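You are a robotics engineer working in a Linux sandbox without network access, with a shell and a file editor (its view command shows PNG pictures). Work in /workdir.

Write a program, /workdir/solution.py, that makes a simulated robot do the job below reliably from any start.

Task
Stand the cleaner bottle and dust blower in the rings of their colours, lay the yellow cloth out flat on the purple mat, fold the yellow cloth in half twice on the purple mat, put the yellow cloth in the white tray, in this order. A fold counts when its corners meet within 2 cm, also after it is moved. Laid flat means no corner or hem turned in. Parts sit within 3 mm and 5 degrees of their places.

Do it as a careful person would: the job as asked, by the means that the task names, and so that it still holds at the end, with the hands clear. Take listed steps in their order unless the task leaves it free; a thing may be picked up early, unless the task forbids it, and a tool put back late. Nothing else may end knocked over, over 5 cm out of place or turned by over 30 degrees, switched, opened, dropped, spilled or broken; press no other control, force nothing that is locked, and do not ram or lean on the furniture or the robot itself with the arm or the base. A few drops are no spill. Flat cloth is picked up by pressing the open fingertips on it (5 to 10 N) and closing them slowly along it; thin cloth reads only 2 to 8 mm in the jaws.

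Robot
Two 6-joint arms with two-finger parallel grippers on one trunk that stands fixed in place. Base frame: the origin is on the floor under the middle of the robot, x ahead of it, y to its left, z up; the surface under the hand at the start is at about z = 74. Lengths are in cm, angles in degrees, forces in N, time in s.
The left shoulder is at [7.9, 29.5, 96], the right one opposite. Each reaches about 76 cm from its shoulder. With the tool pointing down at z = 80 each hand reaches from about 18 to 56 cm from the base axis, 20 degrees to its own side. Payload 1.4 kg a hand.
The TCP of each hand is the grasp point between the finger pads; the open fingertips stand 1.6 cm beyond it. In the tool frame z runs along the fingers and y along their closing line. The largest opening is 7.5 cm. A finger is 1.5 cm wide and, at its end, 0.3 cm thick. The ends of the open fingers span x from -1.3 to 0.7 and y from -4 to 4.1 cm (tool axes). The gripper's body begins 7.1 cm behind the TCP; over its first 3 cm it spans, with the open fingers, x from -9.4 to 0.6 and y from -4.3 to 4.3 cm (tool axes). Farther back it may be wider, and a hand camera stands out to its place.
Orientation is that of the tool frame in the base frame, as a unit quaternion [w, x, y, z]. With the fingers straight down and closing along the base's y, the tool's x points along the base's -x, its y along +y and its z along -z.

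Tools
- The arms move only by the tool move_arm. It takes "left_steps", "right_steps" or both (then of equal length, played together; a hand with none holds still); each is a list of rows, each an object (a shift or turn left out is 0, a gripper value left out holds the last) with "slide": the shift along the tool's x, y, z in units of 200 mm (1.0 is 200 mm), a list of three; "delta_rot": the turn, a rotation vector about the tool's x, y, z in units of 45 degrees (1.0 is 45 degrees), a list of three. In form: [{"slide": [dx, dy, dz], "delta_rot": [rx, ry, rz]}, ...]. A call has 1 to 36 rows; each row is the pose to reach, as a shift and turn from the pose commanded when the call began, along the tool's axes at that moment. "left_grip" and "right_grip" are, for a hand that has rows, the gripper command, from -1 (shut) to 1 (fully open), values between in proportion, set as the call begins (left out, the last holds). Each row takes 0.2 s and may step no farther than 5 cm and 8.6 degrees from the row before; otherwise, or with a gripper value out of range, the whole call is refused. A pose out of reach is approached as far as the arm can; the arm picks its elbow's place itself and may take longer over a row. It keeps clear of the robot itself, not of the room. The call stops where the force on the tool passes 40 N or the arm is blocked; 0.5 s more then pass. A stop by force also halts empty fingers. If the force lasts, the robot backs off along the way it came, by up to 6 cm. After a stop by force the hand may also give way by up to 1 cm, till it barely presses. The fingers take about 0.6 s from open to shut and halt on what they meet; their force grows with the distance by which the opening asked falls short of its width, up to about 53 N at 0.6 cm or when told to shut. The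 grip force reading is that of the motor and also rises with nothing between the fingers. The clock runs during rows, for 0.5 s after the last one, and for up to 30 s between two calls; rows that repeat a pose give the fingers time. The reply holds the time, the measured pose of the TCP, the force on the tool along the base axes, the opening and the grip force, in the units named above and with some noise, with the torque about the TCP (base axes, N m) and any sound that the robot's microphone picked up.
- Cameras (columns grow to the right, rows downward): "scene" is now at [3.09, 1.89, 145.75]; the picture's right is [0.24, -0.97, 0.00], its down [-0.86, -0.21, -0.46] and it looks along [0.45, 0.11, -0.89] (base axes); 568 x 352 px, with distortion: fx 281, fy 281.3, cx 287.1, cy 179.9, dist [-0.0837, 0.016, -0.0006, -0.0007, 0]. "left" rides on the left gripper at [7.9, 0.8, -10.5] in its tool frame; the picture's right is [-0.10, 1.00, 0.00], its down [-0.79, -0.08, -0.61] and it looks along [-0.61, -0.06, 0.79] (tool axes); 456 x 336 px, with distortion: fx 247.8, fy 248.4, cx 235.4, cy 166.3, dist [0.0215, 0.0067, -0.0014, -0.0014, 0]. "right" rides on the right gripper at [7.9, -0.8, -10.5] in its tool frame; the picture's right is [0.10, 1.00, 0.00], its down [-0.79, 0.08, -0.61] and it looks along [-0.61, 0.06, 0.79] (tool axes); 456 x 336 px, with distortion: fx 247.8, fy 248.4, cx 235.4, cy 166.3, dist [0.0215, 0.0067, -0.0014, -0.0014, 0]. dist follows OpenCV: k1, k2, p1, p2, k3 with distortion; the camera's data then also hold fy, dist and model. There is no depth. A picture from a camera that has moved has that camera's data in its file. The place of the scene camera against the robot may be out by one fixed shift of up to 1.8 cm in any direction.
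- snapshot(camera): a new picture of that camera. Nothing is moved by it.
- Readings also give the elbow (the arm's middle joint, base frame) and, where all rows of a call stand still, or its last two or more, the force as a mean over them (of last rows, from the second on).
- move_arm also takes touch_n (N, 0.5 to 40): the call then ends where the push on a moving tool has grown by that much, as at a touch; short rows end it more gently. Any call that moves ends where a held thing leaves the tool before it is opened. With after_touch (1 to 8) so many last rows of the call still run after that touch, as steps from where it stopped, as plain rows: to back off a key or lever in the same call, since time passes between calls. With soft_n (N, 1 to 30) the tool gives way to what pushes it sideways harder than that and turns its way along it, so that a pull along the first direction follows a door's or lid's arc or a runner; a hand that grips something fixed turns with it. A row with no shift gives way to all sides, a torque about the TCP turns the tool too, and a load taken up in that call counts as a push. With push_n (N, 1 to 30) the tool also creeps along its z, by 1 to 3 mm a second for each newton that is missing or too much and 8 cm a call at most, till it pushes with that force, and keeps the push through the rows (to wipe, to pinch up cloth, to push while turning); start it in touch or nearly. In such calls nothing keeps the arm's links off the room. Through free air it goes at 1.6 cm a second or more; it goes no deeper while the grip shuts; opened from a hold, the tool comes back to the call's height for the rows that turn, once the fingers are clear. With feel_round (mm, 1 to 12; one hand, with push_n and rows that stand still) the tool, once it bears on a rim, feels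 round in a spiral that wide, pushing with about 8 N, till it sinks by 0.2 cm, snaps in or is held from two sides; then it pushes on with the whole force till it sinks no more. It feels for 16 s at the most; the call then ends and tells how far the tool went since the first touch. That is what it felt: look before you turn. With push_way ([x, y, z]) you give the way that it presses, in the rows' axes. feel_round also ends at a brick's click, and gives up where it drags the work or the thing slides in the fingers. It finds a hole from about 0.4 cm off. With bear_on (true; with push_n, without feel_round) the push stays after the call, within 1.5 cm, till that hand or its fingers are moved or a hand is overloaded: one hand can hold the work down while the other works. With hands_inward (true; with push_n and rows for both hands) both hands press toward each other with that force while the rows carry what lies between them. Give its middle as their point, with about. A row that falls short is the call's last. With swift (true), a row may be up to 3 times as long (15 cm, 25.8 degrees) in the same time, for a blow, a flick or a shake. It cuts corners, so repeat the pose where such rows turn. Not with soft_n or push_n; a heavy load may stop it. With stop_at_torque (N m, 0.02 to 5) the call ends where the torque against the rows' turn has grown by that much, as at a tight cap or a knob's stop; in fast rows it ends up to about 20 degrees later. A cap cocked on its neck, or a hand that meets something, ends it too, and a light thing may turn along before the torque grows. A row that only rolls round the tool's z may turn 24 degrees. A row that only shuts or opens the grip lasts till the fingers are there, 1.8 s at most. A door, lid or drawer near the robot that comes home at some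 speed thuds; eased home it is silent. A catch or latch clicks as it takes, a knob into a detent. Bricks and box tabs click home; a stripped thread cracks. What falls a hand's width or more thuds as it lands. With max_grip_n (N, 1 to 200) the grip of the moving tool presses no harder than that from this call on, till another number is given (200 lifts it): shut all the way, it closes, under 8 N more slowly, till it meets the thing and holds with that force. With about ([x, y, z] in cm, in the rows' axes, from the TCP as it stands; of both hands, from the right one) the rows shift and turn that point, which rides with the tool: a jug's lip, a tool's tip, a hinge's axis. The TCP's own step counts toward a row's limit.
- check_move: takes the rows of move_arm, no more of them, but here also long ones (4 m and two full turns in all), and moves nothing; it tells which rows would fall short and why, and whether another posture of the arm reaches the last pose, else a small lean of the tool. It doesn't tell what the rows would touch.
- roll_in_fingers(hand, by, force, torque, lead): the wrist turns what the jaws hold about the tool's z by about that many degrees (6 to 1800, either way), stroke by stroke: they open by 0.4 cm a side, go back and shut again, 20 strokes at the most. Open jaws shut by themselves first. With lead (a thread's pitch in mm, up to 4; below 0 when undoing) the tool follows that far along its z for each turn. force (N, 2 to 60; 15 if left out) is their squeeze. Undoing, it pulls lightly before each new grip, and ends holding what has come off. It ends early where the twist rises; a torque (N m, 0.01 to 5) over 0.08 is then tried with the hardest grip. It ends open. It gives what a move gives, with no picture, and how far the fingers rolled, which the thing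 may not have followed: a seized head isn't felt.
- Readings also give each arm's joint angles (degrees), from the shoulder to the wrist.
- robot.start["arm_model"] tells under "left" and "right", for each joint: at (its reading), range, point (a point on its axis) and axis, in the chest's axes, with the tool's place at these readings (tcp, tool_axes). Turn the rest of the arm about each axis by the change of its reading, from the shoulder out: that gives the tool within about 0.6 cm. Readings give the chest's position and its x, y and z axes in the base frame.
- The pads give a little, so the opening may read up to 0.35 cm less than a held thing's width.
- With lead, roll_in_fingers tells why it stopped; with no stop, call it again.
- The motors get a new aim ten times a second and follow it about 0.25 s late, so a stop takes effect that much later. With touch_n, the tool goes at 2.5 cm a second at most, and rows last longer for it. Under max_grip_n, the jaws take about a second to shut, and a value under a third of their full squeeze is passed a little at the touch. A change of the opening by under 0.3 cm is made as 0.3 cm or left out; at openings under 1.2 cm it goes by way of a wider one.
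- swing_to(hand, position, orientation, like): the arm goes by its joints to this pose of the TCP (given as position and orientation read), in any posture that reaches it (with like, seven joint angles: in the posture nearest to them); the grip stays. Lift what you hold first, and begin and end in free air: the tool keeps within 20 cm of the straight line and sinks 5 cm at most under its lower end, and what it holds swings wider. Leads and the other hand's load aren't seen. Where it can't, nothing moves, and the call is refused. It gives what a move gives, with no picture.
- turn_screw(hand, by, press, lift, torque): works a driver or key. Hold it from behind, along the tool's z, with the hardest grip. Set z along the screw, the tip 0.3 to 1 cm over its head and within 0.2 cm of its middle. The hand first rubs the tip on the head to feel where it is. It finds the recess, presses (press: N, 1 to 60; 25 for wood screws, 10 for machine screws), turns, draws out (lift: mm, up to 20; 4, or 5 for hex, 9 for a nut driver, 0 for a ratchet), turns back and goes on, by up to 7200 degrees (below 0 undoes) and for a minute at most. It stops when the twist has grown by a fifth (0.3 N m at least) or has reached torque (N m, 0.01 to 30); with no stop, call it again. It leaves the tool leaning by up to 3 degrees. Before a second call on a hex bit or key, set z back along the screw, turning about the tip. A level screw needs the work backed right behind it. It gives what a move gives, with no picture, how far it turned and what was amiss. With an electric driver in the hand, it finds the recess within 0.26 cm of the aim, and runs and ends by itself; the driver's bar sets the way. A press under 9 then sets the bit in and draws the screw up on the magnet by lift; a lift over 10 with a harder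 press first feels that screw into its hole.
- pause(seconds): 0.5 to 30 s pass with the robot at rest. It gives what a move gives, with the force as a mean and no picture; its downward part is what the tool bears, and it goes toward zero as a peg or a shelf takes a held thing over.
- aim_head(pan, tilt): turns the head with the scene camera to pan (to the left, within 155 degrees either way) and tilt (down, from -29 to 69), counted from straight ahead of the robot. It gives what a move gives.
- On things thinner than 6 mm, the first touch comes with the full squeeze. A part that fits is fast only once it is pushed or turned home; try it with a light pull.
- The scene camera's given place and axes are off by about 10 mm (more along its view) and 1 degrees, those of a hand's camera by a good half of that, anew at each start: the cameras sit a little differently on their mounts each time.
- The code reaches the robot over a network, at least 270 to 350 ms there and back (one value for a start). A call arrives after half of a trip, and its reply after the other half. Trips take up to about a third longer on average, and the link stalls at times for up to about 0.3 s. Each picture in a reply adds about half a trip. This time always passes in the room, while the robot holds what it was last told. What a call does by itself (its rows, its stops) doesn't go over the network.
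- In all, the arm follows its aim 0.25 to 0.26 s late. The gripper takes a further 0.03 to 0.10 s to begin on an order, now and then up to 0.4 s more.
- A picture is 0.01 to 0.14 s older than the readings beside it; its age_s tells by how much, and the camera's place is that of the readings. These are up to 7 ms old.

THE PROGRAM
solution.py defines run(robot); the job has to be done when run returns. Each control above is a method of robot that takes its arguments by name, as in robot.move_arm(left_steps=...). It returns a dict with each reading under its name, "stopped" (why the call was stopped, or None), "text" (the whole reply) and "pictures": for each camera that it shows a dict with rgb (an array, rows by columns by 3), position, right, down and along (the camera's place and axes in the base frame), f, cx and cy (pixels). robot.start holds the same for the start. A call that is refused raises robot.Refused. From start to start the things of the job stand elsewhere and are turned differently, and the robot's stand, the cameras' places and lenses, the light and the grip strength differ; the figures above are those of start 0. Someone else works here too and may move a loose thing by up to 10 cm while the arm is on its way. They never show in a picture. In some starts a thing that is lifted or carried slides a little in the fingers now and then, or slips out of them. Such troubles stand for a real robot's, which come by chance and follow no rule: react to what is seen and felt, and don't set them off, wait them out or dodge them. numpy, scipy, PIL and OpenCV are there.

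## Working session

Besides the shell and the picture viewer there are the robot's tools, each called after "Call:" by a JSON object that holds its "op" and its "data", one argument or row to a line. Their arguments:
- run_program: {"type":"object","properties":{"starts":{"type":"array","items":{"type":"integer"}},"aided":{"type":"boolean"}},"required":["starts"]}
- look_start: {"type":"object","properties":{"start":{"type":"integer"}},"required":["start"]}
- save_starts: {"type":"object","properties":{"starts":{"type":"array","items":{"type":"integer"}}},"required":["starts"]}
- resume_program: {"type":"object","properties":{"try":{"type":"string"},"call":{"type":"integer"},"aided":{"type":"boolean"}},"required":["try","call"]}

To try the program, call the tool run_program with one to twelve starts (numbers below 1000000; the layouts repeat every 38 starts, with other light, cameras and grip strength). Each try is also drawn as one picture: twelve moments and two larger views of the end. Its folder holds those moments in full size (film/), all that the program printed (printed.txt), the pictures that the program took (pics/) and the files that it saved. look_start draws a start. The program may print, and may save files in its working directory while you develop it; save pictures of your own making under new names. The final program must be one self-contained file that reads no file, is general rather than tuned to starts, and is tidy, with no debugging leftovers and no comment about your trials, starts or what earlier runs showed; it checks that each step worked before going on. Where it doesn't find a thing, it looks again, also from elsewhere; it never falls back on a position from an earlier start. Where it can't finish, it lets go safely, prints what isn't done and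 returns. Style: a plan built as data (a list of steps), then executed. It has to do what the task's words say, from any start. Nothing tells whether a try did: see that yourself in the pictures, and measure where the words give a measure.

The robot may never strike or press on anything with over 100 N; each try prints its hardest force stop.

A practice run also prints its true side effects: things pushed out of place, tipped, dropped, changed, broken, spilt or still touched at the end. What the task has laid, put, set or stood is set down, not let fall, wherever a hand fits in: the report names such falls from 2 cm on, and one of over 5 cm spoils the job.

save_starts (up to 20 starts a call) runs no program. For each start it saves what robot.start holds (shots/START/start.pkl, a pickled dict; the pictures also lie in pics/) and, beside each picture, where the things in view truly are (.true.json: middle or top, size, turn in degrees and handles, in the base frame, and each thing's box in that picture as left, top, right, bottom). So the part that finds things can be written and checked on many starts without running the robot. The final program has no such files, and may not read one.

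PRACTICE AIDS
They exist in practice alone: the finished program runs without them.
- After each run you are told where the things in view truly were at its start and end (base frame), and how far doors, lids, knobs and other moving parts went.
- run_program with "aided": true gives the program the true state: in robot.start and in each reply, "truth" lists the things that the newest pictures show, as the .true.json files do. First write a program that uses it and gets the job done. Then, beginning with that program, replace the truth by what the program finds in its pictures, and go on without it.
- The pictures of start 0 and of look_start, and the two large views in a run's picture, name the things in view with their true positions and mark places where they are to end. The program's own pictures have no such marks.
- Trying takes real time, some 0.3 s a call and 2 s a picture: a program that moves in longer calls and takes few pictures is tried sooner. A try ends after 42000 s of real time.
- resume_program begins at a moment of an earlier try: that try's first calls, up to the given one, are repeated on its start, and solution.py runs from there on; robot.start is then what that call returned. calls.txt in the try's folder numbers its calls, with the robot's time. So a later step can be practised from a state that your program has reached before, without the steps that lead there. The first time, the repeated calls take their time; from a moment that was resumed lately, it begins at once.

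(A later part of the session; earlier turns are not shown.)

View /workdir/view/a.png

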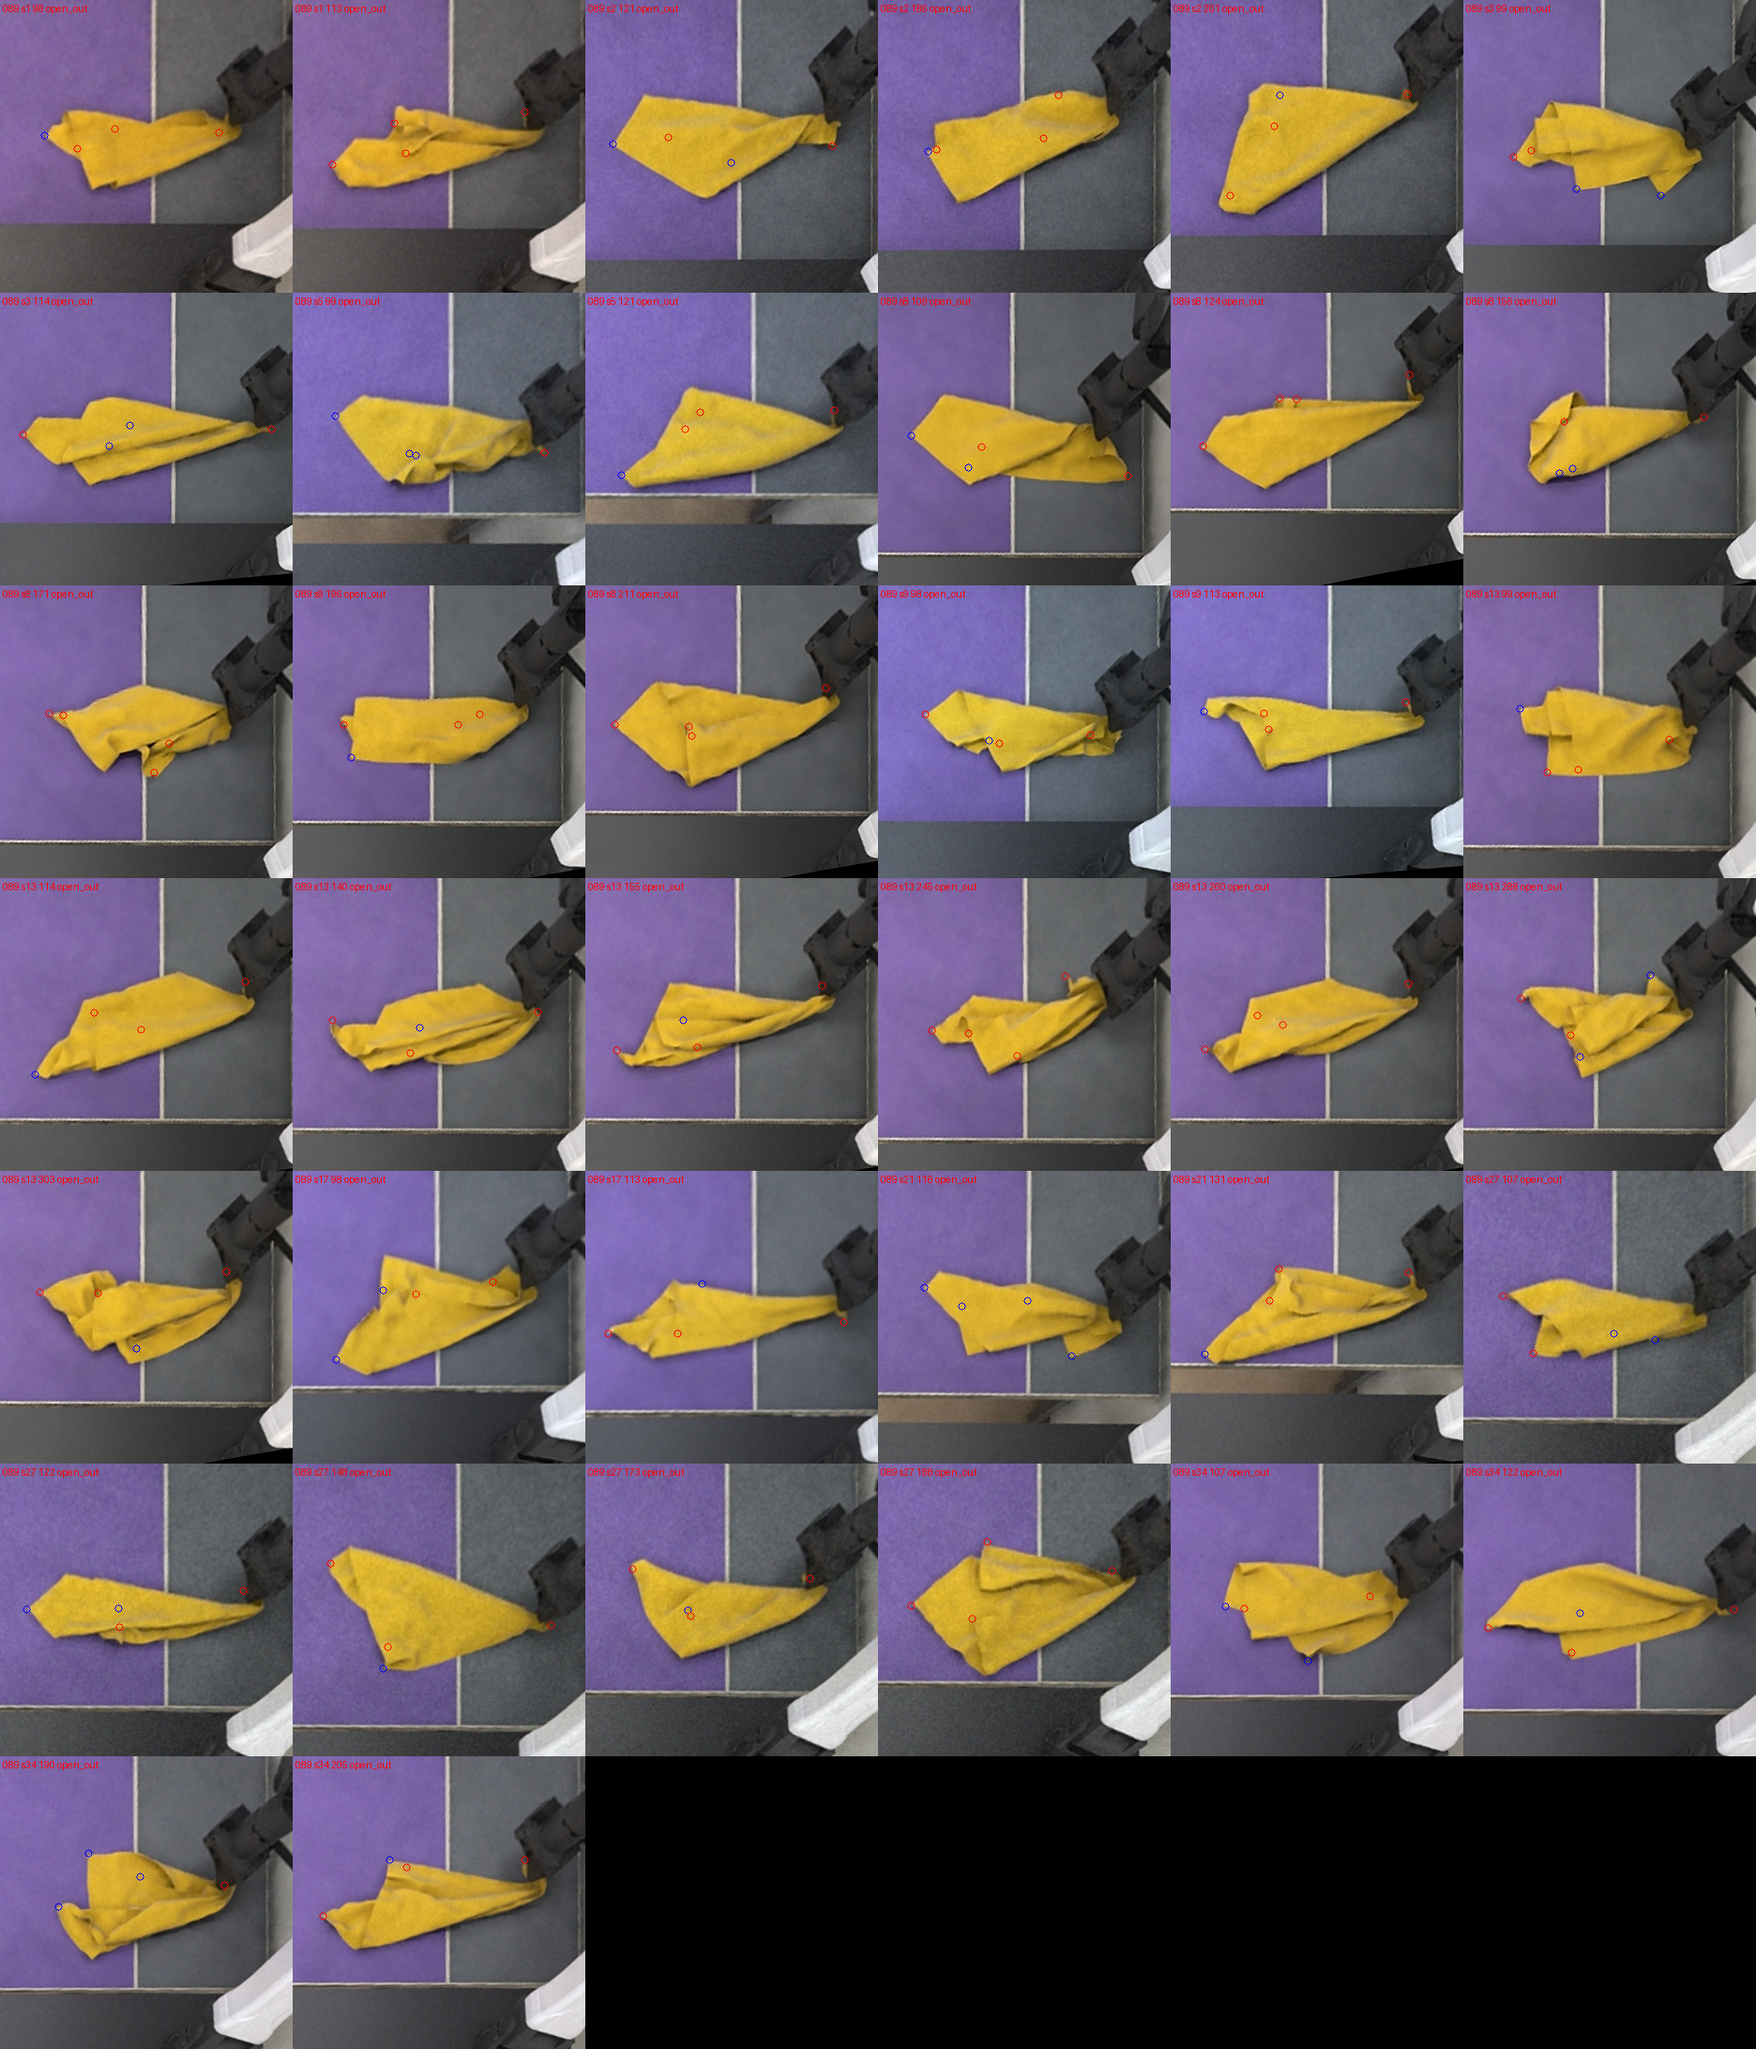

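```bash
cd /workdir && wc -l src/*.py dev/*.py | tail -100 && cat src/10_geometry.py src/20_rig.py
```

```text
    38 dev/e1.py
    22 dev/e10.py
    30 dev/e11.py
    47 dev/e12.py
    46 dev/e13.py
    13 dev/e14.py
    12 dev/e15.py
    12 dev/e16.py
     8 dev/e17.py
    13 dev/e18.py
    12 dev/e19.py
    27 dev/e2.py
    11 dev/e20.py
    16 dev/e21.py
     8 dev/e22.py
     8 dev/e23.py
    15 dev/e3.py
     6 dev/e30.py
    22 dev/e31.py
     4 dev/e32.py
    18 dev/e33.py
     6 dev/e34.py
     7 dev/e35.py
    10 dev/e36.py
     4 dev/e37.py
    18 dev/e38.py
    20 dev/e39.py
    35 dev/e4.py
     7 dev/e40.py
     4 dev/e41.py
     6 dev/e42.py
    10 dev/e43.py
     8 dev/e44.py
    12 dev/e45.py
    21 dev/e46.py
     6 dev/e47.py
     3 dev/e48.py
    15 dev/e49.py
    38 dev/e5.py
    19 dev/e50.py
    16 dev/e51.py
    19 dev/e52.py
    18 dev/e53.py
     6 dev/e54.py
     4 dev/e55.py
     4 dev/e56.py
     9 dev/e57.py
    19 dev/e58.py
    10 dev/e59.py
    14 dev/e6.py
    10 dev/e60.py
     9 dev/e61.py
     6 dev/e62.py
    14 dev/e63.py
    16 dev/e64.py
     5 dev/e65.py
    25 dev/e7.py
    26 dev/e8.py
    26 dev/e9.py
     5 dev/f.py
    13 dev/first.py
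    19 dev/g.py
    88 dev/hooks.py
    20 dev/k1.py
    24 dev/k2.py
    22 dev/k3.py
    20 dev/k4.py
    22 dev/k5.py
    26 dev/k6.py
    15 dev/k7.py
    36 dev/k8.py
    27 dev/kin.py
    15 dev/lib.py
    90 dev/mock.py
    15 dev/mont.py
     9 dev/off.py
    14 dev/p.py
    18 dev/pin.py
    86 dev/q.py
    26 dev/replay.py
    19 dev/rolls.py
    16 dev/rp.py
    12 dev/seq.py
    21 dev/t.py
    22 dev/t2.py
    17 dev/t3.py
    24 dev/t4.py
     9 dev/t5.py
    20 dev/t6.py
    10 dev/t7.py
     7 dev/t8.py
    10 dev/t9.py
    22 dev/top.py
    34 dev/tv.py
    15 dev/v.py
    13 dev/w.py
    87 dev/x.py
   174 dev/y.py
    14 dev/z.py
  4206 total
import collections
import math

import cv2
import numpy as np
from scipy.spatial.transform import Rotation

HANDS = ("left", "right")
UP = np.array([0.0, 0.0, 1.0])
FINGERS_DOWN = np.diag([-1.0, 1.0, -1.0])
TIP = 1.6             # the fingertips stand this far beyond the TCP
JAWS = 7.5            # largest opening

# Hue and its leeway, range of saturation, range of brightness.
COLOURS = {"purple": (266, 30, (0.2, 1), (0.1, 1)), "yellow": (48, 17, (0.28, 1), (0.06, 1)),
           "red": (2, 20, (0.4, 1), (0.08, 1)), "blue": (214, 21, (0.33, 1), (0.1, 1)),
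           "pale": (0, 180, (0, 0.27), (0.25, 1)), "black": (0, 180, (0, 1), (0, 0.27))}


class Trouble(Exception):
    """A step cannot be finished."""


class Setback(Exception):
    """One attempt at a step has failed."""


# ---------------------------------------------------------------- geometry

def turn(vector):
    """Rotation matrix of a rotation vector in degrees."""
    return Rotation.from_rotvec(np.array(vector, float), degrees=True).as_matrix()


def turn_of(matrix):
    return Rotation.from_matrix(matrix).as_rotvec(degrees=True)


def unit(v):
    v = np.asarray(v, float)
    return v / (np.linalg.norm(v, axis=-1, keepdims=True) + 1e-12)


def length(v):
    return np.linalg.norm(v, axis=-1)


def heading(degrees):
    return np.array([math.cos(math.radians(degrees)), math.sin(math.radians(degrees))])


def bearing(v):
    return math.degrees(math.atan2(v[1], v[0]))


def wrap(degrees, period=360.0):
    return (degrees + period / 2) % period - period / 2


def left_of(v):
    v = np.asarray(v, float)
    return np.stack([-v[..., 1], v[..., 0]], -1)


def at(xy, z):
    xy = np.asarray(xy, float)[..., :2]
    return np.concatenate([xy, np.broadcast_to(z, xy.shape[:-1])[..., None]], -1)


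def facing(yaw, lean=0.0, roll=0.0):
    """Tool axes with the camera looking along yaw and the fingers leaning that way from straight down."""
    return turn([0, 0, yaw]) @ turn([0, -lean, 0]) @ FINGERS_DOWN @ turn([0, 0, roll])


def other(hand):
    return HANDS[hand == "left"]


class Linkage:
    """Closed-form kinematics of one arm, with its lengths taken from the arm model."""

    JOINTS = [0, 1, 3, 4, 5, 6]

    def __init__(self, model, chest):
        points = np.array(model["point"], float)[self.JOINTS] + chest
        axes = unit(np.array(model["axis"], float)[self.JOINTS])
        self.limits = np.array(model["range"], float)[self.JOINTS]
        self.base = points[0, :2]
        self.sign = np.sign(axes[0, 2])
        self.shoulder = np.array([length(points[1, :2] - self.base), points[1, 2]])
        self.upper = length(points[2] - points[1])
        self.fore = length(points[3] - points[2])
        reading = np.array(model["at"], float)[self.JOINTS]
        out = at(heading(self.sign * reading[0]), 0)
        forearm = points[3] - points[2]
        self.crook = reading[1] + reading[2] - math.degrees(math.atan2(forearm @ out, forearm[2]))
        wrist = points[4] + axes[4] * ((points[3] - points[4]) @ axes[4])
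        self.link = length(wrist - points[3])
        self.wrist = np.array(model["tool_axes"], float) @ (wrist - chest - model["tcp"])

    def chain(self, q):
        """Shoulder, elbow and both wrist joints, then the TCP and the tool axes."""
        yaw = self.sign * q[0]
        out = at(heading(yaw), 0)
        joints = [at(self.base, self.shoulder[1]) + out * self.shoulder[0]]
        pitch = q[1] + q[2] + q[3]
        for size, angle in ((self.upper, q[1]), (self.fore, q[1] + q[2] - self.crook), (self.link, pitch)):
            joints.append(joints[-1] + size * (out * math.sin(math.radians(angle)) + UP * math.cos(math.radians(angle))))
        first, second, third = turn([[0, 0, yaw], [0, pitch - 180, 0], [self.sign * (90 - q[4]), 0, 0]])
        axes = first @ second @ third @ FINGERS_DOWN @ turn([0, 0, self.sign * q[5]])
        return np.array(joints), joints[-1] - axes @ self.wrist, axes

    def forward(self, q):
        return self.chain(q)[1:]

    def inverse(self, position, axes):
        """Joint angles for a tool pose; a negative elbow angle says that it is too far away."""
        wrist = position + axes @ self.wrist
        yaw = bearing(wrist[:2] - self.base)
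        out = at(heading(yaw), 0)
        along = axes[:, 2]
        pitch = math.atan2(along @ out, along[2]) % (2 * math.pi)
        swing = math.degrees(math.asin(np.clip(along[:2] @ left_of(out), -1, 1)))
        r = length(wrist[:2] - self.base) - self.shoulder[0] - self.link * math.sin(pitch)
        z = wrist[2] - self.shoulder[1] - self.link * math.cos(pitch)
        cosine = (r * r + z * z - self.upper ** 2 - self.fore ** 2) / (2 * self.upper * self.fore)
        bend = math.acos(min(max(cosine, -1), 1))
        shoulder = math.degrees(math.atan2(r, z) - math.atan2(self.fore * math.sin(bend), self.upper + self.fore * math.cos(bend)))
        elbow = math.degrees(bend) + self.crook - 200 * max(cosine - 1, 0)
        back = out * math.cos(pitch) - UP * math.sin(pitch)
        roll = math.degrees(math.atan2(-(back @ axes[:, 1]), back @ axes[:, 0]))
        return np.array([self.sign * yaw, shoulder, elbow, math.degrees(pitch) - shoulder - elbow,
                         90 - self.sign * swing, self.sign * roll])

    def slack(self, q):
        """Degrees left before a joint ends or the elbow is straight."""
        return min((q - self.limits[:, 0]).min(), (self.limits[:, 1] - q).min(), q[2] - self.crook - 12)


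class View:
    """A picture with its camera: projects points of the room and casts rays through pixels."""

    def __init__(self, picture):
        self.rgb = np.asarray(picture["rgb"])
        self.given = (np.array(picture["position"], float),
                      Rotation.from_matrix(np.array([picture[k] for k in ("right", "down", "along")], float).T).as_matrix())
        self.position, self.axes = self.given
        self.focal = picture["f"]
        self.lens = np.array([[picture["f"], 0, picture["cx"]], [0, picture.get("fy", picture["f"]), picture["cy"]], [0, 0, 1.0]])
        self.distortion = np.array(picture.get("dist", np.zeros(5)), float)
        self.smooth = cv2.GaussianBlur(self.rgb.astype(np.float32), (0, 0), 0.7)
        self.hue, self.saturation, self.value = cv2.split(cv2.cvtColor(self.smooth / 255, cv2.COLOR_RGB2HSV))
        self.colours = {}

    def project(self, points):
        local = (np.asarray(points, float) - self.position) @ self.axes
        x, y = np.moveaxis(local[..., :2] / np.maximum(local[..., 2:], 1e-3), -1, 0)
        r2 = np.minimum(x * x + y * y, 2.5)
        k1, k2, p1, p2, k3 = self.distortion
        gain = 1 + r2 * (k1 + r2 * (k2 + r2 * k3))
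        u = x * gain + 2 * p1 * x * y + p2 * (r2 + 2 * x * x)
        v = y * gain + p1 * (r2 + 2 * y * y) + 2 * p2 * x * y
        return np.stack([u, v], -1) * self.lens.diagonal()[:2] + self.lens[:2, 2]

    def local_rays(self, pixels):
        pixels = np.asarray(pixels, float)
        if not pixels.size:
            return np.zeros((0, 3))
        flat = cv2.undistortPointsIter(pixels.reshape(-1, 1, 2), self.lens, self.distortion, None, None,
                                       (cv2.TERM_CRITERIA_COUNT, 12, 0))
        return unit(at(flat.reshape(pixels.shape), 1.0))

    def rays(self, pixels):
        return self.local_rays(pixels) @ self.axes.T

    def on_plane(self, pixels, z):
        rays = self.rays(pixels)
        return self.position + rays * ((z - self.position[2]) / np.minimum(rays[..., 2:], -1e-3))

    def shows(self, pixels, margin=2):
        height, width = self.hue.shape
        return np.all((pixels >= margin) & (pixels <= np.array([width, height]) - 1 - margin), -1)

    def colour(self, name):
        """Which pixels have a named colour."""
        if name not in self.colours:
            hue, width, saturation, value = COLOURS[name]
            self.colours[name] = ((np.abs(wrap(self.hue - hue)) <= width) & (self.saturation >= saturation[0]) &
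                                  (self.saturation <= saturation[1]) & (self.value >= value[0]) & (self.value <= value[1]))
        return self.colours[name]


def sample(image, pixels):
    """Values of an image between its pixels; zero outside of it."""
    spots = np.asarray(pixels, np.float32)
    rows = spots.reshape(-1, spots.shape[-2] if spots.ndim > 1 else 1, 2)
    if not rows.size:
        return np.zeros(spots.shape[:-1] + image.shape[2:])
    return cv2.remap(np.asarray(image, np.float32), rows, None, cv2.INTER_LINEAR).reshape(spots.shape[:-1] + image.shape[2:])


def outlines(mask, least=100):
    found = cv2.findContours(mask.astype(np.uint8), cv2.RETR_EXTERNAL, cv2.CHAIN_APPROX_NONE)[0]
    return sorted((c[:, 0].astype(float) for c in found if cv2.contourArea(c) >= least), key=len, reverse=True)


def outward(outline, span=3):
    """Unit normals of a closed outline."""
    normals = unit(left_of(np.roll(outline, -span, 0) - np.roll(outline, span, 0)))
    return -normals * np.sign(cv2.contourArea(outline.astype(np.float32), True))


def steepest(image, pixels, normals, reach):
    """Where a grey image rises most along each normal, or a coloured one changes most, and by how much a pixel."""
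    steps = np.arange(-reach - 0.5, reach + 0.51, 0.25)
    values = sample(image, pixels[:, None] + steps[:, None] * normals[:, None])
    rise = values[:, 4:] - values[:, :-4]
    if rise.ndim == 3:
        rise = length(rise)
    peak = rise.max(1)
    near = np.abs(np.arange(rise.shape[1]) - rise.argmax(1)[:, None]) < 8
    weight = np.clip(rise - 0.7 * peak[:, None], 0, None) * near
    return pixels + normals * (weight @ steps[2:-2] / (weight.sum(1) + 1e-9))[:, None], peak


def grid(reach, step):
    """Points of a square grid round the origin."""
    ticks = np.arange(-reach, reach + step / 2, step)
    return np.stack(np.meshgrid(ticks, ticks, indexing="ij"), -1).reshape(-1, 2)


# ---------------------------------------------------------------- the robot

# Balls (x, y, z, radius in the tool's frame) that cover a finger, from its inner face on, and the rest of the hand.
FINGER_BALLS = np.array([(0, 0.15, 1, 0.6), (-1, 0.7, -2, 1.4), (-1, 1, -5.5, 1.5), (-4, 1, -5.5, 1.5), (-8, 1, -7, 1.5)])
HAND_BALLS = np.array([(-4.4, 0, -12, 4.6), (-4.4, 0, -17, 4.5), (8, 0, -11, 2.4)])
LIMB_RADII = (7.0, 5.5, 4.5)


def hand_balls(opening=JAWS):
    finger = FINGER_BALLS + [0, opening / 2, 0, 0]
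    return np.vstack([finger, finger * [1, -1, 1, 1], HAND_BALLS])


def room_between(a, b):
    """The least distance between two sets of balls."""
    return (length(a[:, None, :3] - b[:, :3]) - a[:, 3:] - b[:, 3]).min()


class Arm:
    """One arm: its linkage, its calibration and the pose that it was last told."""

    def __init__(self, hand, start):
        self.hand = hand
        self.linkage = Linkage(start["arm_model"][hand], np.array(start["chest position"], float))
        self.offsets = np.zeros(6)
        self.take(start)
        self.told = self.read
        self.adrift = False

    def take(self, reply):
        w, x, y, z = reply[self.hand + "_orientation"]
        self.read = np.array(reply[self.hand + "_position"], float), Rotation.from_quat([x, y, z, w]).as_matrix()
        self.joints = self.linkage.inverse(*self.read)
        self.gap = reply[self.hand + "_finger_gap"]
        self.force = np.array(reply.get(self.hand + "_mean force", reply[self.hand + "_ft_force"]), float)

    @property
    def pose(self):
        """Where the tool truly is."""
        return self.linkage.forward(self.joints + self.offsets)

    @property
    def goal(self):
        """Where the tool would truly be if it had followed its last command exactly."""
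        return self.linkage.forward(self.linkage.inverse(*self.told) + self.offsets)

    def command_for(self, pose):
        q = self.linkage.inverse(*pose)
        if q[2] <= self.linkage.crook:
            return pose
        return self.linkage.forward(q - self.offsets)

    def slack(self, pose):
        return self.linkage.slack(self.linkage.inverse(*pose) - self.offsets)

    def bearing_to(self, point):
        return bearing(np.asarray(point)[:2] - self.linkage.base)

    def balls(self, pose):
        """Balls that cover the whole arm when its tool has a pose."""
        joints, hand = self.linkage.chain(self.linkage.inverse(*pose))[0], hand_balls(4.5)
        limbs = [np.c_[np.linspace(a, b, 6), np.full(6, radius)] for a, b, radius in zip(joints, joints[1:], LIMB_RADII)]
        return np.vstack(limbs + [np.c_[pose[0] + hand[:, :3] @ pose[1].T, hand[:, 3]]])


def between(a, b, share):
    return a[0] + (b[0] - a[0]) * share, a[1] @ turn(turn_of(a[1].T @ b[1]) * share)


def shifted(pose, shift):
    return pose[0] + shift, pose[1]


def in_steps(starts, legs, step, twist=7.5):
    """Cuts the legs of a way into steps; a leg holds one pose for each hand."""
    rows = []
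    for leg in legs:
        count = max(max(length(b[0] - a[0]) / step, length(turn_of(a[1].T @ b[1])) / twist) for a, b in zip(starts, leg))
        count = max(1, math.ceil(count))
        rows += [[between(a, b, (i + 1) / count) for a, b in zip(starts, leg)] for i in range(count)]
        starts = leg
    return rows


class Rig:
    """The robot, moved by true poses in the base frame."""

    def __init__(self, robot):
        self.robot = robot
        self.arms = {hand: Arm(hand, robot.start) for hand in HANDS}

    def call(self, name, **arguments):
        reply = getattr(self.robot, name)(**arguments)
        if "left_position" in reply:
            for arm in self.arms.values():
                arm.take(reply)
        return reply

    def move(self, ways, step=3.5, hold=0, opening=None, exact=False, **options):
        """Moves the hands through their way points, step cm a row; says whether they got through.

        With exact, the command makes up for how far each hand now rests off its last command."""
        arms = [self.arms[hand] for hand in ways]
        ways = [way if isinstance(way, list) else [way] for way in ways.values()]
        if exact:
            ways = [[shifted(pose, np.clip(arm.goal[0] - arm.pose[0], -1, 1)) for pose in way] for arm, way in zip(arms, ways)]
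        rows = in_steps([arm.goal for arm in arms], zip(*ways), step)
        rows = [[arm.command_for(pose) for arm, pose in zip(arms, row)] for row in rows + rows[-1:] * hold]
        rows = in_steps([arm.told for arm in arms], rows, 4.9, 8.4)
        for first in range(0, len(rows), 36):
            part = rows[first:first + 36]
            arguments = dict(options)
            for arm, poses in zip(arms, zip(*part)):
                position, axes = arm.told
                arguments[arm.hand + "_steps"] = [{"slide": ((p - position) @ axes / 20).round(6).tolist(),
                                                   "delta_rot": (turn_of(axes.T @ a) / 45).round(6).tolist()} for p, a in poses]
                if opening is not None:
                    arguments[arm.hand + "_grip"] = 2 * opening / JAWS - 1
            reply = self.call("move_arm", **arguments)
            yielding = "push_n" in options or "soft_n" in options
            short = bool(reply["stopped"])
            for arm, pose in zip(arms, part[-1]):
                short |= not yielding and (length(arm.read[0] - pose[0]) > 2.5 or length(turn_of(arm.read[1].T @ pose[1])) > 8)
            for arm, pose in zip(arms, part[-1]):
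                arm.told = arm.read if short or yielding or arm.adrift else pose
                arm.adrift = short or yielding
            if short:
                return False
        return True

    def grip(self, hands, opening, **options):
        """Opens or shuts fingers with the hands at rest."""
        for hand in hands:
            options.update({hand + "_steps": [{}], hand + "_grip": 2 * opening / JAWS - 1})
        self.call("move_arm", **options)
```

```bash
cd /workdir && cat src/50_sheet.py src/60_job.py
```

```text
# ---------------------------------------------------------------- the cloth in a picture

SIDE = 35.4
DIAGONAL = SIDE * math.sqrt(2)


def own_fingers(view):
    """Mask of what a hand's own fingers and body hide from its camera."""
    mask = np.zeros(view.hue.shape, np.uint8)
    if view.name in HANDS:
        finger = np.array([(x, view.gap / 2 + y, z) for z, xs, ys in ((TIP, (-0.8, 0.7), (0, 0.4)), (-7, (-9.4, 0.7), (0, 2.4)))
                           for x in xs for y in ys])
        body = np.array([(x, y, z) for x in (-9.4, 0.7) for y in (-6.2, 6.2) for z in (-6.8, -9)])
        for part in (finger, finger * [1, -1, 1], body):
            pixels = view.project(view.hand_pose[0] + part @ view.hand_pose[1].T)
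            cv2.fillConvexPoly(mask, cv2.convexHull(np.clip(pixels, -2000, 2000).astype(np.int32)), 1)
    return cv2.dilate(mask, np.ones((13, 13)))


class Sheet:
    """The outline of the cloth on the table, anticlockwise, as one picture shows it."""

    SPACING = 0.25

    def __init__(self, view, survey, height=0.2):
        pixels = np.argwhere(view.colour("yellow"))[:, ::-1]
        x, y = survey.to_mat(view.on_plane(pixels, survey.table)).T
        mask = np.zeros(view.hue.shape, np.uint8)
        mask[pixels[:, 1], pixels[:, 0]] = (np.abs(x) < MAT[0] / 2 + 0.5) & (np.abs(y) < 53)
        patches = outlines(cv2.morphologyEx(mask, cv2.MORPH_OPEN, np.ones((3, 3))), 150)
        if not patches:
            raise Setback("the yellow cloth is not in sight")
        patches.sort(key=lambda outline: -cv2.contourArea(outline.astype(np.float32)))
        patches = [self.traced(view, pixels, survey.table + height) for pixels in patches]
        self.points, self.sure = patches[0][:, :2], patches[0][:, 2] > 0.99
        self.share = cv2.contourArea(self.points.astype(np.float32)) / SIDE ** 2
        self.borders = np.vstack([np.c_[rows[:, :2], -outward(rows[:, :2]), rows[:, 3]][rows[:, 2] > 0.99] for rows in patches])

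    def traced(self, view, pixels, z):
        """Evenly spaced points of an outline, with whether each is a true edge and whether the mat lies beyond it."""
        normals = outward(pixels, 2)
        pixels = steepest(view.smooth @ np.float32([0.5, 0.5, -1]), pixels, -normals, 2)[0]
        sure = view.shows(pixels, 4) & (sample(own_fingers(view), pixels) == 0)
        rows = np.c_[view.on_plane(pixels, z)[:, :2].clip(-150, 150), sure, sample(view.colour("purple"), pixels + 4 * normals)]
        if cv2.contourArea(rows[:, :2].astype(np.float32), True) < 0:
            rows = rows[::-1]
        along = np.cumsum(length(rows[:, :2] - np.roll(rows[:, :2], 1, 0)))
        return np.array([np.interp(np.arange(0, along[-1], self.SPACING), along, column, period=along[-1]) for column in rows.T]).T

    def extreme(self, way, near=None, within=5.0):
        """Index of the point that lies farthest along a way, of all or of those near a place."""
        reach = self.points @ way
        if near is None:
            return reach.argmax()
        close = (length(self.points - near) < within) & self.sure
        index = np.where(close, reach, -np.inf).argmax()
        if not close[np.arange(index - 2, index + 3) % len(close)].all():
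            raise Setback("the yellow cloth is not where it was seen")
        return index

    def hems(self, index, span=4.0):
        """The directions in which the outline leaves one of its points."""
        steps = round(span / self.SPACING)
        return [unit(self.points[(index + way * steps) % len(self.points)] - self.points[index]) for way in (1, -1)]

    def corner(self, index):
        """A point of the outline, the way into the cloth from it and its inner angle."""
        ahead, back = self.hems(index)
        angle = (bearing(back) - bearing(ahead)) % 360
        return self.points[index], heading(bearing(ahead) + angle / 2), angle

    def tips(self):
        """Indices of the points that stand out, the sharpest first."""
        found = []
        for index in sorted({self.extreme(heading(way)) for way in range(0, 360, 15)}, key=lambda k: max(self.corner(k)[2], 60)):
            if self.sure[index] and all(length(self.points[index] - self.points[known]) > 3 for known in found):
                found.append(index)
        return found

    def bulge(self, first, last):
        """How far the outline from one point on to another strays from their chord."""
        points = self.points[np.arange(first, first + (last - first) % len(self.points) + 1) % len(self.points)]
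        return np.abs((points - points[0]) @ left_of(unit(points[-1] - points[0]))).max()

    def edge_offset(self, place, inward, reach, on_mat=False):
        """How far inward of a place the edge runs that has the cloth on that side."""
        across, along = ((self.borders[:, :2] - place) @ np.c_[inward, left_of(inward)]).T
        near = (np.abs(across) < reach) & (np.abs(along) < 1.6) & (self.borders[:, 2:4] @ inward > 0.8)
        near &= self.borders[:, 4] >= 0.5 * on_mat
        if near.sum() < 4:
            raise Setback("the yellow cloth is not where it was seen")
        return np.median(across[near])


class Quad:
    """The four straight edges that fit an outline best."""

    def __init__(self, sheet, yaw):
        box = cv2.boxPoints(cv2.minAreaRect(sheet.points.astype(np.float32)))
        yaw += wrap(bearing(box[1] - box[0]) - yaw, 90)
        tips = sheet.points[[sheet.extreme(heading(yaw + way)) for way in (-135, -45, 45, 135)]]
        normals, offsets = [], []
        for a, b in zip(tips, np.roll(tips, -1, 0)):
            along, across = ((sheet.points - a) @ np.c_[unit(b - a), left_of(unit(b - a))]).T
            points = np.vstack([a, b, sheet.points[(np.abs(across) < 2.5) & (along > 1) & (along < length(b - a) - 1)]])
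            line = cv2.fitLine(points.astype(np.float32), cv2.DIST_L1, 0, 0.01, 0.01).ravel().astype(float)
            normals.append(left_of(line[:2]) * np.sign(line[:2] @ (b - a)))
            offsets.append(normals[-1] @ line[2:])
        normals, offsets = np.array(normals), np.array(offsets)
        # Anticlockwise from the near right corner; the sides are the right, far, left and near one.
        self.corners = np.array([np.linalg.lstsq(normals[[k - 1, k]], offsets[[k - 1, k]], rcond=None)[0] for k in range(4)])
        self.sides = length(np.roll(self.corners, -1, 0) - self.corners)
        self.middle = self.corners.mean(0)
        self.left = unit(self.corners[2:].sum(0) - self.corners[:2].sum(0))
        self.ahead = -left_of(self.left)
        self.ragged = np.abs((sheet.points @ normals.T - offsets).min(1)).max()
        self.blunt = max(length(sheet.points - corner).min() for corner in self.corners)

    def hems(self, k):
        return unit(self.corners[[(k + 1) % 4, k - 1]] - self.corners[k])

    def measures(self, depth, width, leeway):
        """Whether its sides are as long as given."""
        return np.abs(self.sides - [depth, width, depth, width]).max() < leeway


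def bare_hem(view, z, middle, way, ends):
    """How far the lower hem of a fold stands out at two places along it, or None; the upper hem shows as a dark line."""
    along, across = np.arange(-14, 14.1, 0.5), np.arange(-3, 8, 0.05)
    pixels = view.project(at(middle + along[:, None, None] * left_of(way) + across[:, None] * way, z))
    light = sample(view.rgb @ np.float32([0.5, 0.5, 0]), pixels) + 1
    yellow = sample(view.colour("yellow"), pixels) > 0.5
    seen = (yellow[:, :120].sum(1) > 10) & ~yellow[:, 0] & view.shows(pixels[:, 40]) & (sample(own_fingers(view), pixels[:, 70]) == 0)
    if seen.sum() < 20:
        raise Setback("the yellow cloth is not where it was seen")
    dips = 1 - light / cv2.morphologyEx(light, cv2.MORPH_CLOSE, np.ones((1, 15)))
    dips = np.array([np.roll(row, -first)[:100] for row, first in zip(dips[seen], yellow[seen].argmax(1))])
    dips[:, :4] = 0
    dips = cv2.GaussianBlur(np.minimum(dips, 0.3), (9, 1), 2)
    lines = grid(3.5, 0.05) + 1
    at_along = lines.mean(1)[:, None] + np.diff(lines) * along[seen] / np.diff(ends)
    scores = dips[np.arange(len(dips)), np.clip(np.round(at_along / 0.05).astype(int), 0, 99)].mean(1)
    return lines[scores.argmax()] - 0.2 if scores.max() > 0.06 else None


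# ---------------------------------------------------------------- the job

# Poses for the survey: distance from the arm's base, bearing from the mat's middle, height, turn, lean.
LOOKS = [(30, 0, 27, 0, 15), (33, -16, 22, 60, 10), (40, 0, 29, 35, 35), (41, 8, 21, 75, 5), (50, 0, 22, 0, 30),
         (41, -8, 21, -75, 5), (40, 0, 29, -35, 35), (33, 16, 22, -60, 10), (26, 0, 21, 0, -8)]

PLATE = np.array([17.5, 42.0, 88.0])            # how far the robot's own plate reaches ahead, aside and up
ARMS_APART = 3.5                                # the robot keeps its arms this far from each other


def box_distance(beyond):
    """Distance from a box, given how far points lie beyond its faces."""
    return length(np.maximum(beyond, 0)) + np.minimum(beyond.max(-1), 0)


class Worker:
    """Moves and looks that every step of the job needs."""

    def __init__(self, robot):
        self.rig = Rig(robot)
        self.arms = self.rig.arms
        self.survey = Survey(self.rig)
        self.poses = {}         # where the bottle and the blower were last seen
        self.tray = None        # its middle and turn

    @property
    def table(self):
        return self.survey.table

    def parked(self, hand):
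        way = self.survey.mat_yaw + (42 if hand == "left" else -12)
        return at(self.arms[hand].linkage.base + 17 * heading(way), self.table + 26), facing(way)

    def park(self, *hands):
        ways = {hand: self.route(hand, self.parked(hand)) for hand in hands or HANDS
                if length(self.arms[hand].pose[0] - self.parked(hand)[0]) > 2}
        if ways:
            self.rig.move(ways, opening=JAWS)

    def in_tray(self, spot, height=TRAY_FLOOR):
        return at(self.tray[0] + turn([0, 0, self.tray[1]])[:2, :2] @ spot, self.table + height)

    def free_space(self, points, ignore):
        """Distance of each point from all on and round the table that a hand must not hit."""
        height = points[:, 2] - self.table
        x, y = self.survey.to_mat(points).T
        gaps = [MAT[0] / 2 - x, y + 52,
                box_distance(np.c_[points[:, 0], np.abs(points[:, 1]), points[:, 2]] - PLATE)]
        gaps += [box_distance(np.c_[length(points[:, :2] - arm.linkage.base) - 7, points[:, 2] - 104]) for arm in self.arms.values()]
        if self.tray:
            x, y = ((points[:, :2] - self.tray[0]) @ turn([0, 0, self.tray[1]])[:2, :2]).T
            rim = box_distance(np.abs(np.c_[x, y]) - TRAY / 2)
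            walls = np.minimum(np.abs(rim), np.maximum(np.abs(x - 8.6), rim))
            gaps.append(box_distance(np.c_[walls - 0.3, height - TRAY_RIM - 0.8]))
        for thing, (base, frame) in self.poses.items():
            if thing is not ignore:
                local = (points - base) @ frame
                gaps.append(box_distance(np.c_[length(local[:, :2]) - thing.radius, local[:, 2] - thing.height, -local[:, 2]]))
        return np.min(gaps, 0)

    def margin(self, hand, poses, ignore=None, load=None):
        """The least room, in cm, that the hand and the joints have at these poses; a load is a thing and its hold."""
        balls = [hand_balls()]
        if load:
            ignore, (base, frame) = load
            balls.append([(*(base + frame[:, 2] * level), ignore.radius) for level in np.arange(1.5, ignore.height - 1, 2.5)])
        balls = np.vstack(balls)
        points = np.vstack([position + balls[:, :3] @ axes.T for position, axes in poses])
        may_touch = np.tile(balls[:, 2] > -3, len(poses))
        gaps = np.minimum(self.free_space(points, ignore), points[:, 2] - self.table + 2.5 * may_touch)
        arm, neighbour = self.arms[hand], self.arms[other(hand)]
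        beside = neighbour.balls(neighbour.goal)
        return min((gaps - np.tile(balls[:, 3], len(poses))).min(),
                   *(min(arm.slack(pose) / 4, room_between(arm.balls(pose), beside) - ARMS_APART) for pose in poses))

    def route(self, hand, goal, load=None):
        """Way points to a pose: straight if that is clear, else over or round what stands in the way."""
        arm = self.arms[hand]
        start = arm.goal
        joints = [arm.linkage.inverse(*pose) for pose in (start, goal)]
        side = at(unit(left_of(goal[0][:2] - start[0][:2])), 0)
        enough = min(2.5, self.margin(hand, [start, goal], load=load) - 0.1)
        tried = []
        for rise, aside in [(None, 0), (0, 0), (4, 0), (0, 7), (0, -7), (8, 0), (0, 13), (0, -13), (12, 0), (6, 10), (6, -10)]:
            way = []
            for share in (0.12, 0.5, 0.88):
                position = between(start, goal, share)[0] + side * aside * math.sin(math.pi * share) ** 0.5
                if rise is not None:
                    position[2] = max(start[0][2], goal[0][2]) + rise
                way.append((position, arm.linkage.forward(joints[0] + (joints[1] - joints[0]) * share)[1]))
            way.append(goal)
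            tried.append((self.margin(hand, [row[0] for row in in_steps([start], zip(way), 3, 20)], load=load), way))
            if tried[-1][0] >= enough:
                return way
        return max(tried, key=lambda entry: entry[0])[1]

    def travel(self, hand, goal, load=None, **options):
        return self.rig.move({hand: self.route(hand, goal, load)}, **options)

    def tips(self, hand):
        """Where the fingertips of a hand were last sent, with the tool's axes."""
        position, axes = self.arms[hand].goal
        return position + TIP * axes[:, 2], axes

    def reaching(self, hand, tips):
        """The tool's pose for given fingertips, pitched outward and turned back as far as the arm's reach and wrist demand."""
        arm = self.arms[hand]
        hinge = at(heading(arm.bearing_to(tips[0]) - 90), 0)
        tried = []
        for pitch in range(95):
            axes = turn(hinge * pitch) @ tips[1]
            roll = arm.linkage.inverse(tips[0] - TIP * axes[:, 2], axes)[5] - arm.offsets[5]
            axes = axes @ turn(UP * arm.linkage.sign * (np.clip(roll, *(arm.linkage.limits[5] + [7.5, -7.5])) - roll))
            pose = tips[0] - TIP * axes[:, 2], axes
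            tried.append((arm.slack(pose), pose))
            if tried[-1][0] > 7:
                break
        return max(tried, key=lambda entry: entry[0])[1]

    def sweep(self, ways, step=2.2, **options):
        """Moves the fingertips of the hands through their way points at an even pace."""
        rows = in_steps([self.tips(hand) for hand in ways], zip(*ways.values()), step, 6)
        ways = {hand: [self.reaching(hand, tips) for tips in way] for hand, way in zip(ways, zip(*rows))}
        return self.rig.move(ways, step=4.5, **options)

    def find_mat(self):
        view = self.survey.view("scene", self.rig.robot.start["pictures"]["scene"])
        for pan in (None, 0, -40, 40):
            if pan is not None:
                self.rig.call("aim_head", pan=pan, tilt=58)
                view = self.survey.look("scene")
            if self.survey.find_mat(view):
                return
        raise Trouble("the purple mat is not in sight")

    def calibrate(self):
        survey = self.survey
        self.find_mat()
        self.park()
        self.rig.call("aim_head", pan=bearing(survey.from_mat([0, 3])), tilt=60)
        view = survey.look("scene")
        survey.find_mat(view)
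        survey.add(view)
        for hand, arm in self.arms.items():
            views = []
            for reach, swing, height, twist, lean in LOOKS:
                way = arm.bearing_to(survey.mat_middle) + swing
                pose = at(arm.linkage.base + reach * heading(way), self.table + height), facing(way + twist, lean)
                if arm.slack(pose) > 2:
                    self.rig.move({hand: pose}, hold=1)
                    views.append(survey.look(hand))
                    survey.add(views[-1])
            survey.add_fingers(views)
            self.park(hand)
        if survey.solve() > 1.5:
            raise Trouble("the cameras do not agree on the mat's place")

    def overview(self):
        """A picture of the bench with both arms out of the way."""
        self.park()
        return self.survey.look("scene")

    def locate_tray(self, view):
        near = self.tray or (self.survey.from_mat([-14, 36]), self.survey.mat_yaw)
        score, middle, yaw = find_tray(view, self.table, *near)
        if score > 0.09:
            self.tray = middle, yaw
        return score > 0.09
```

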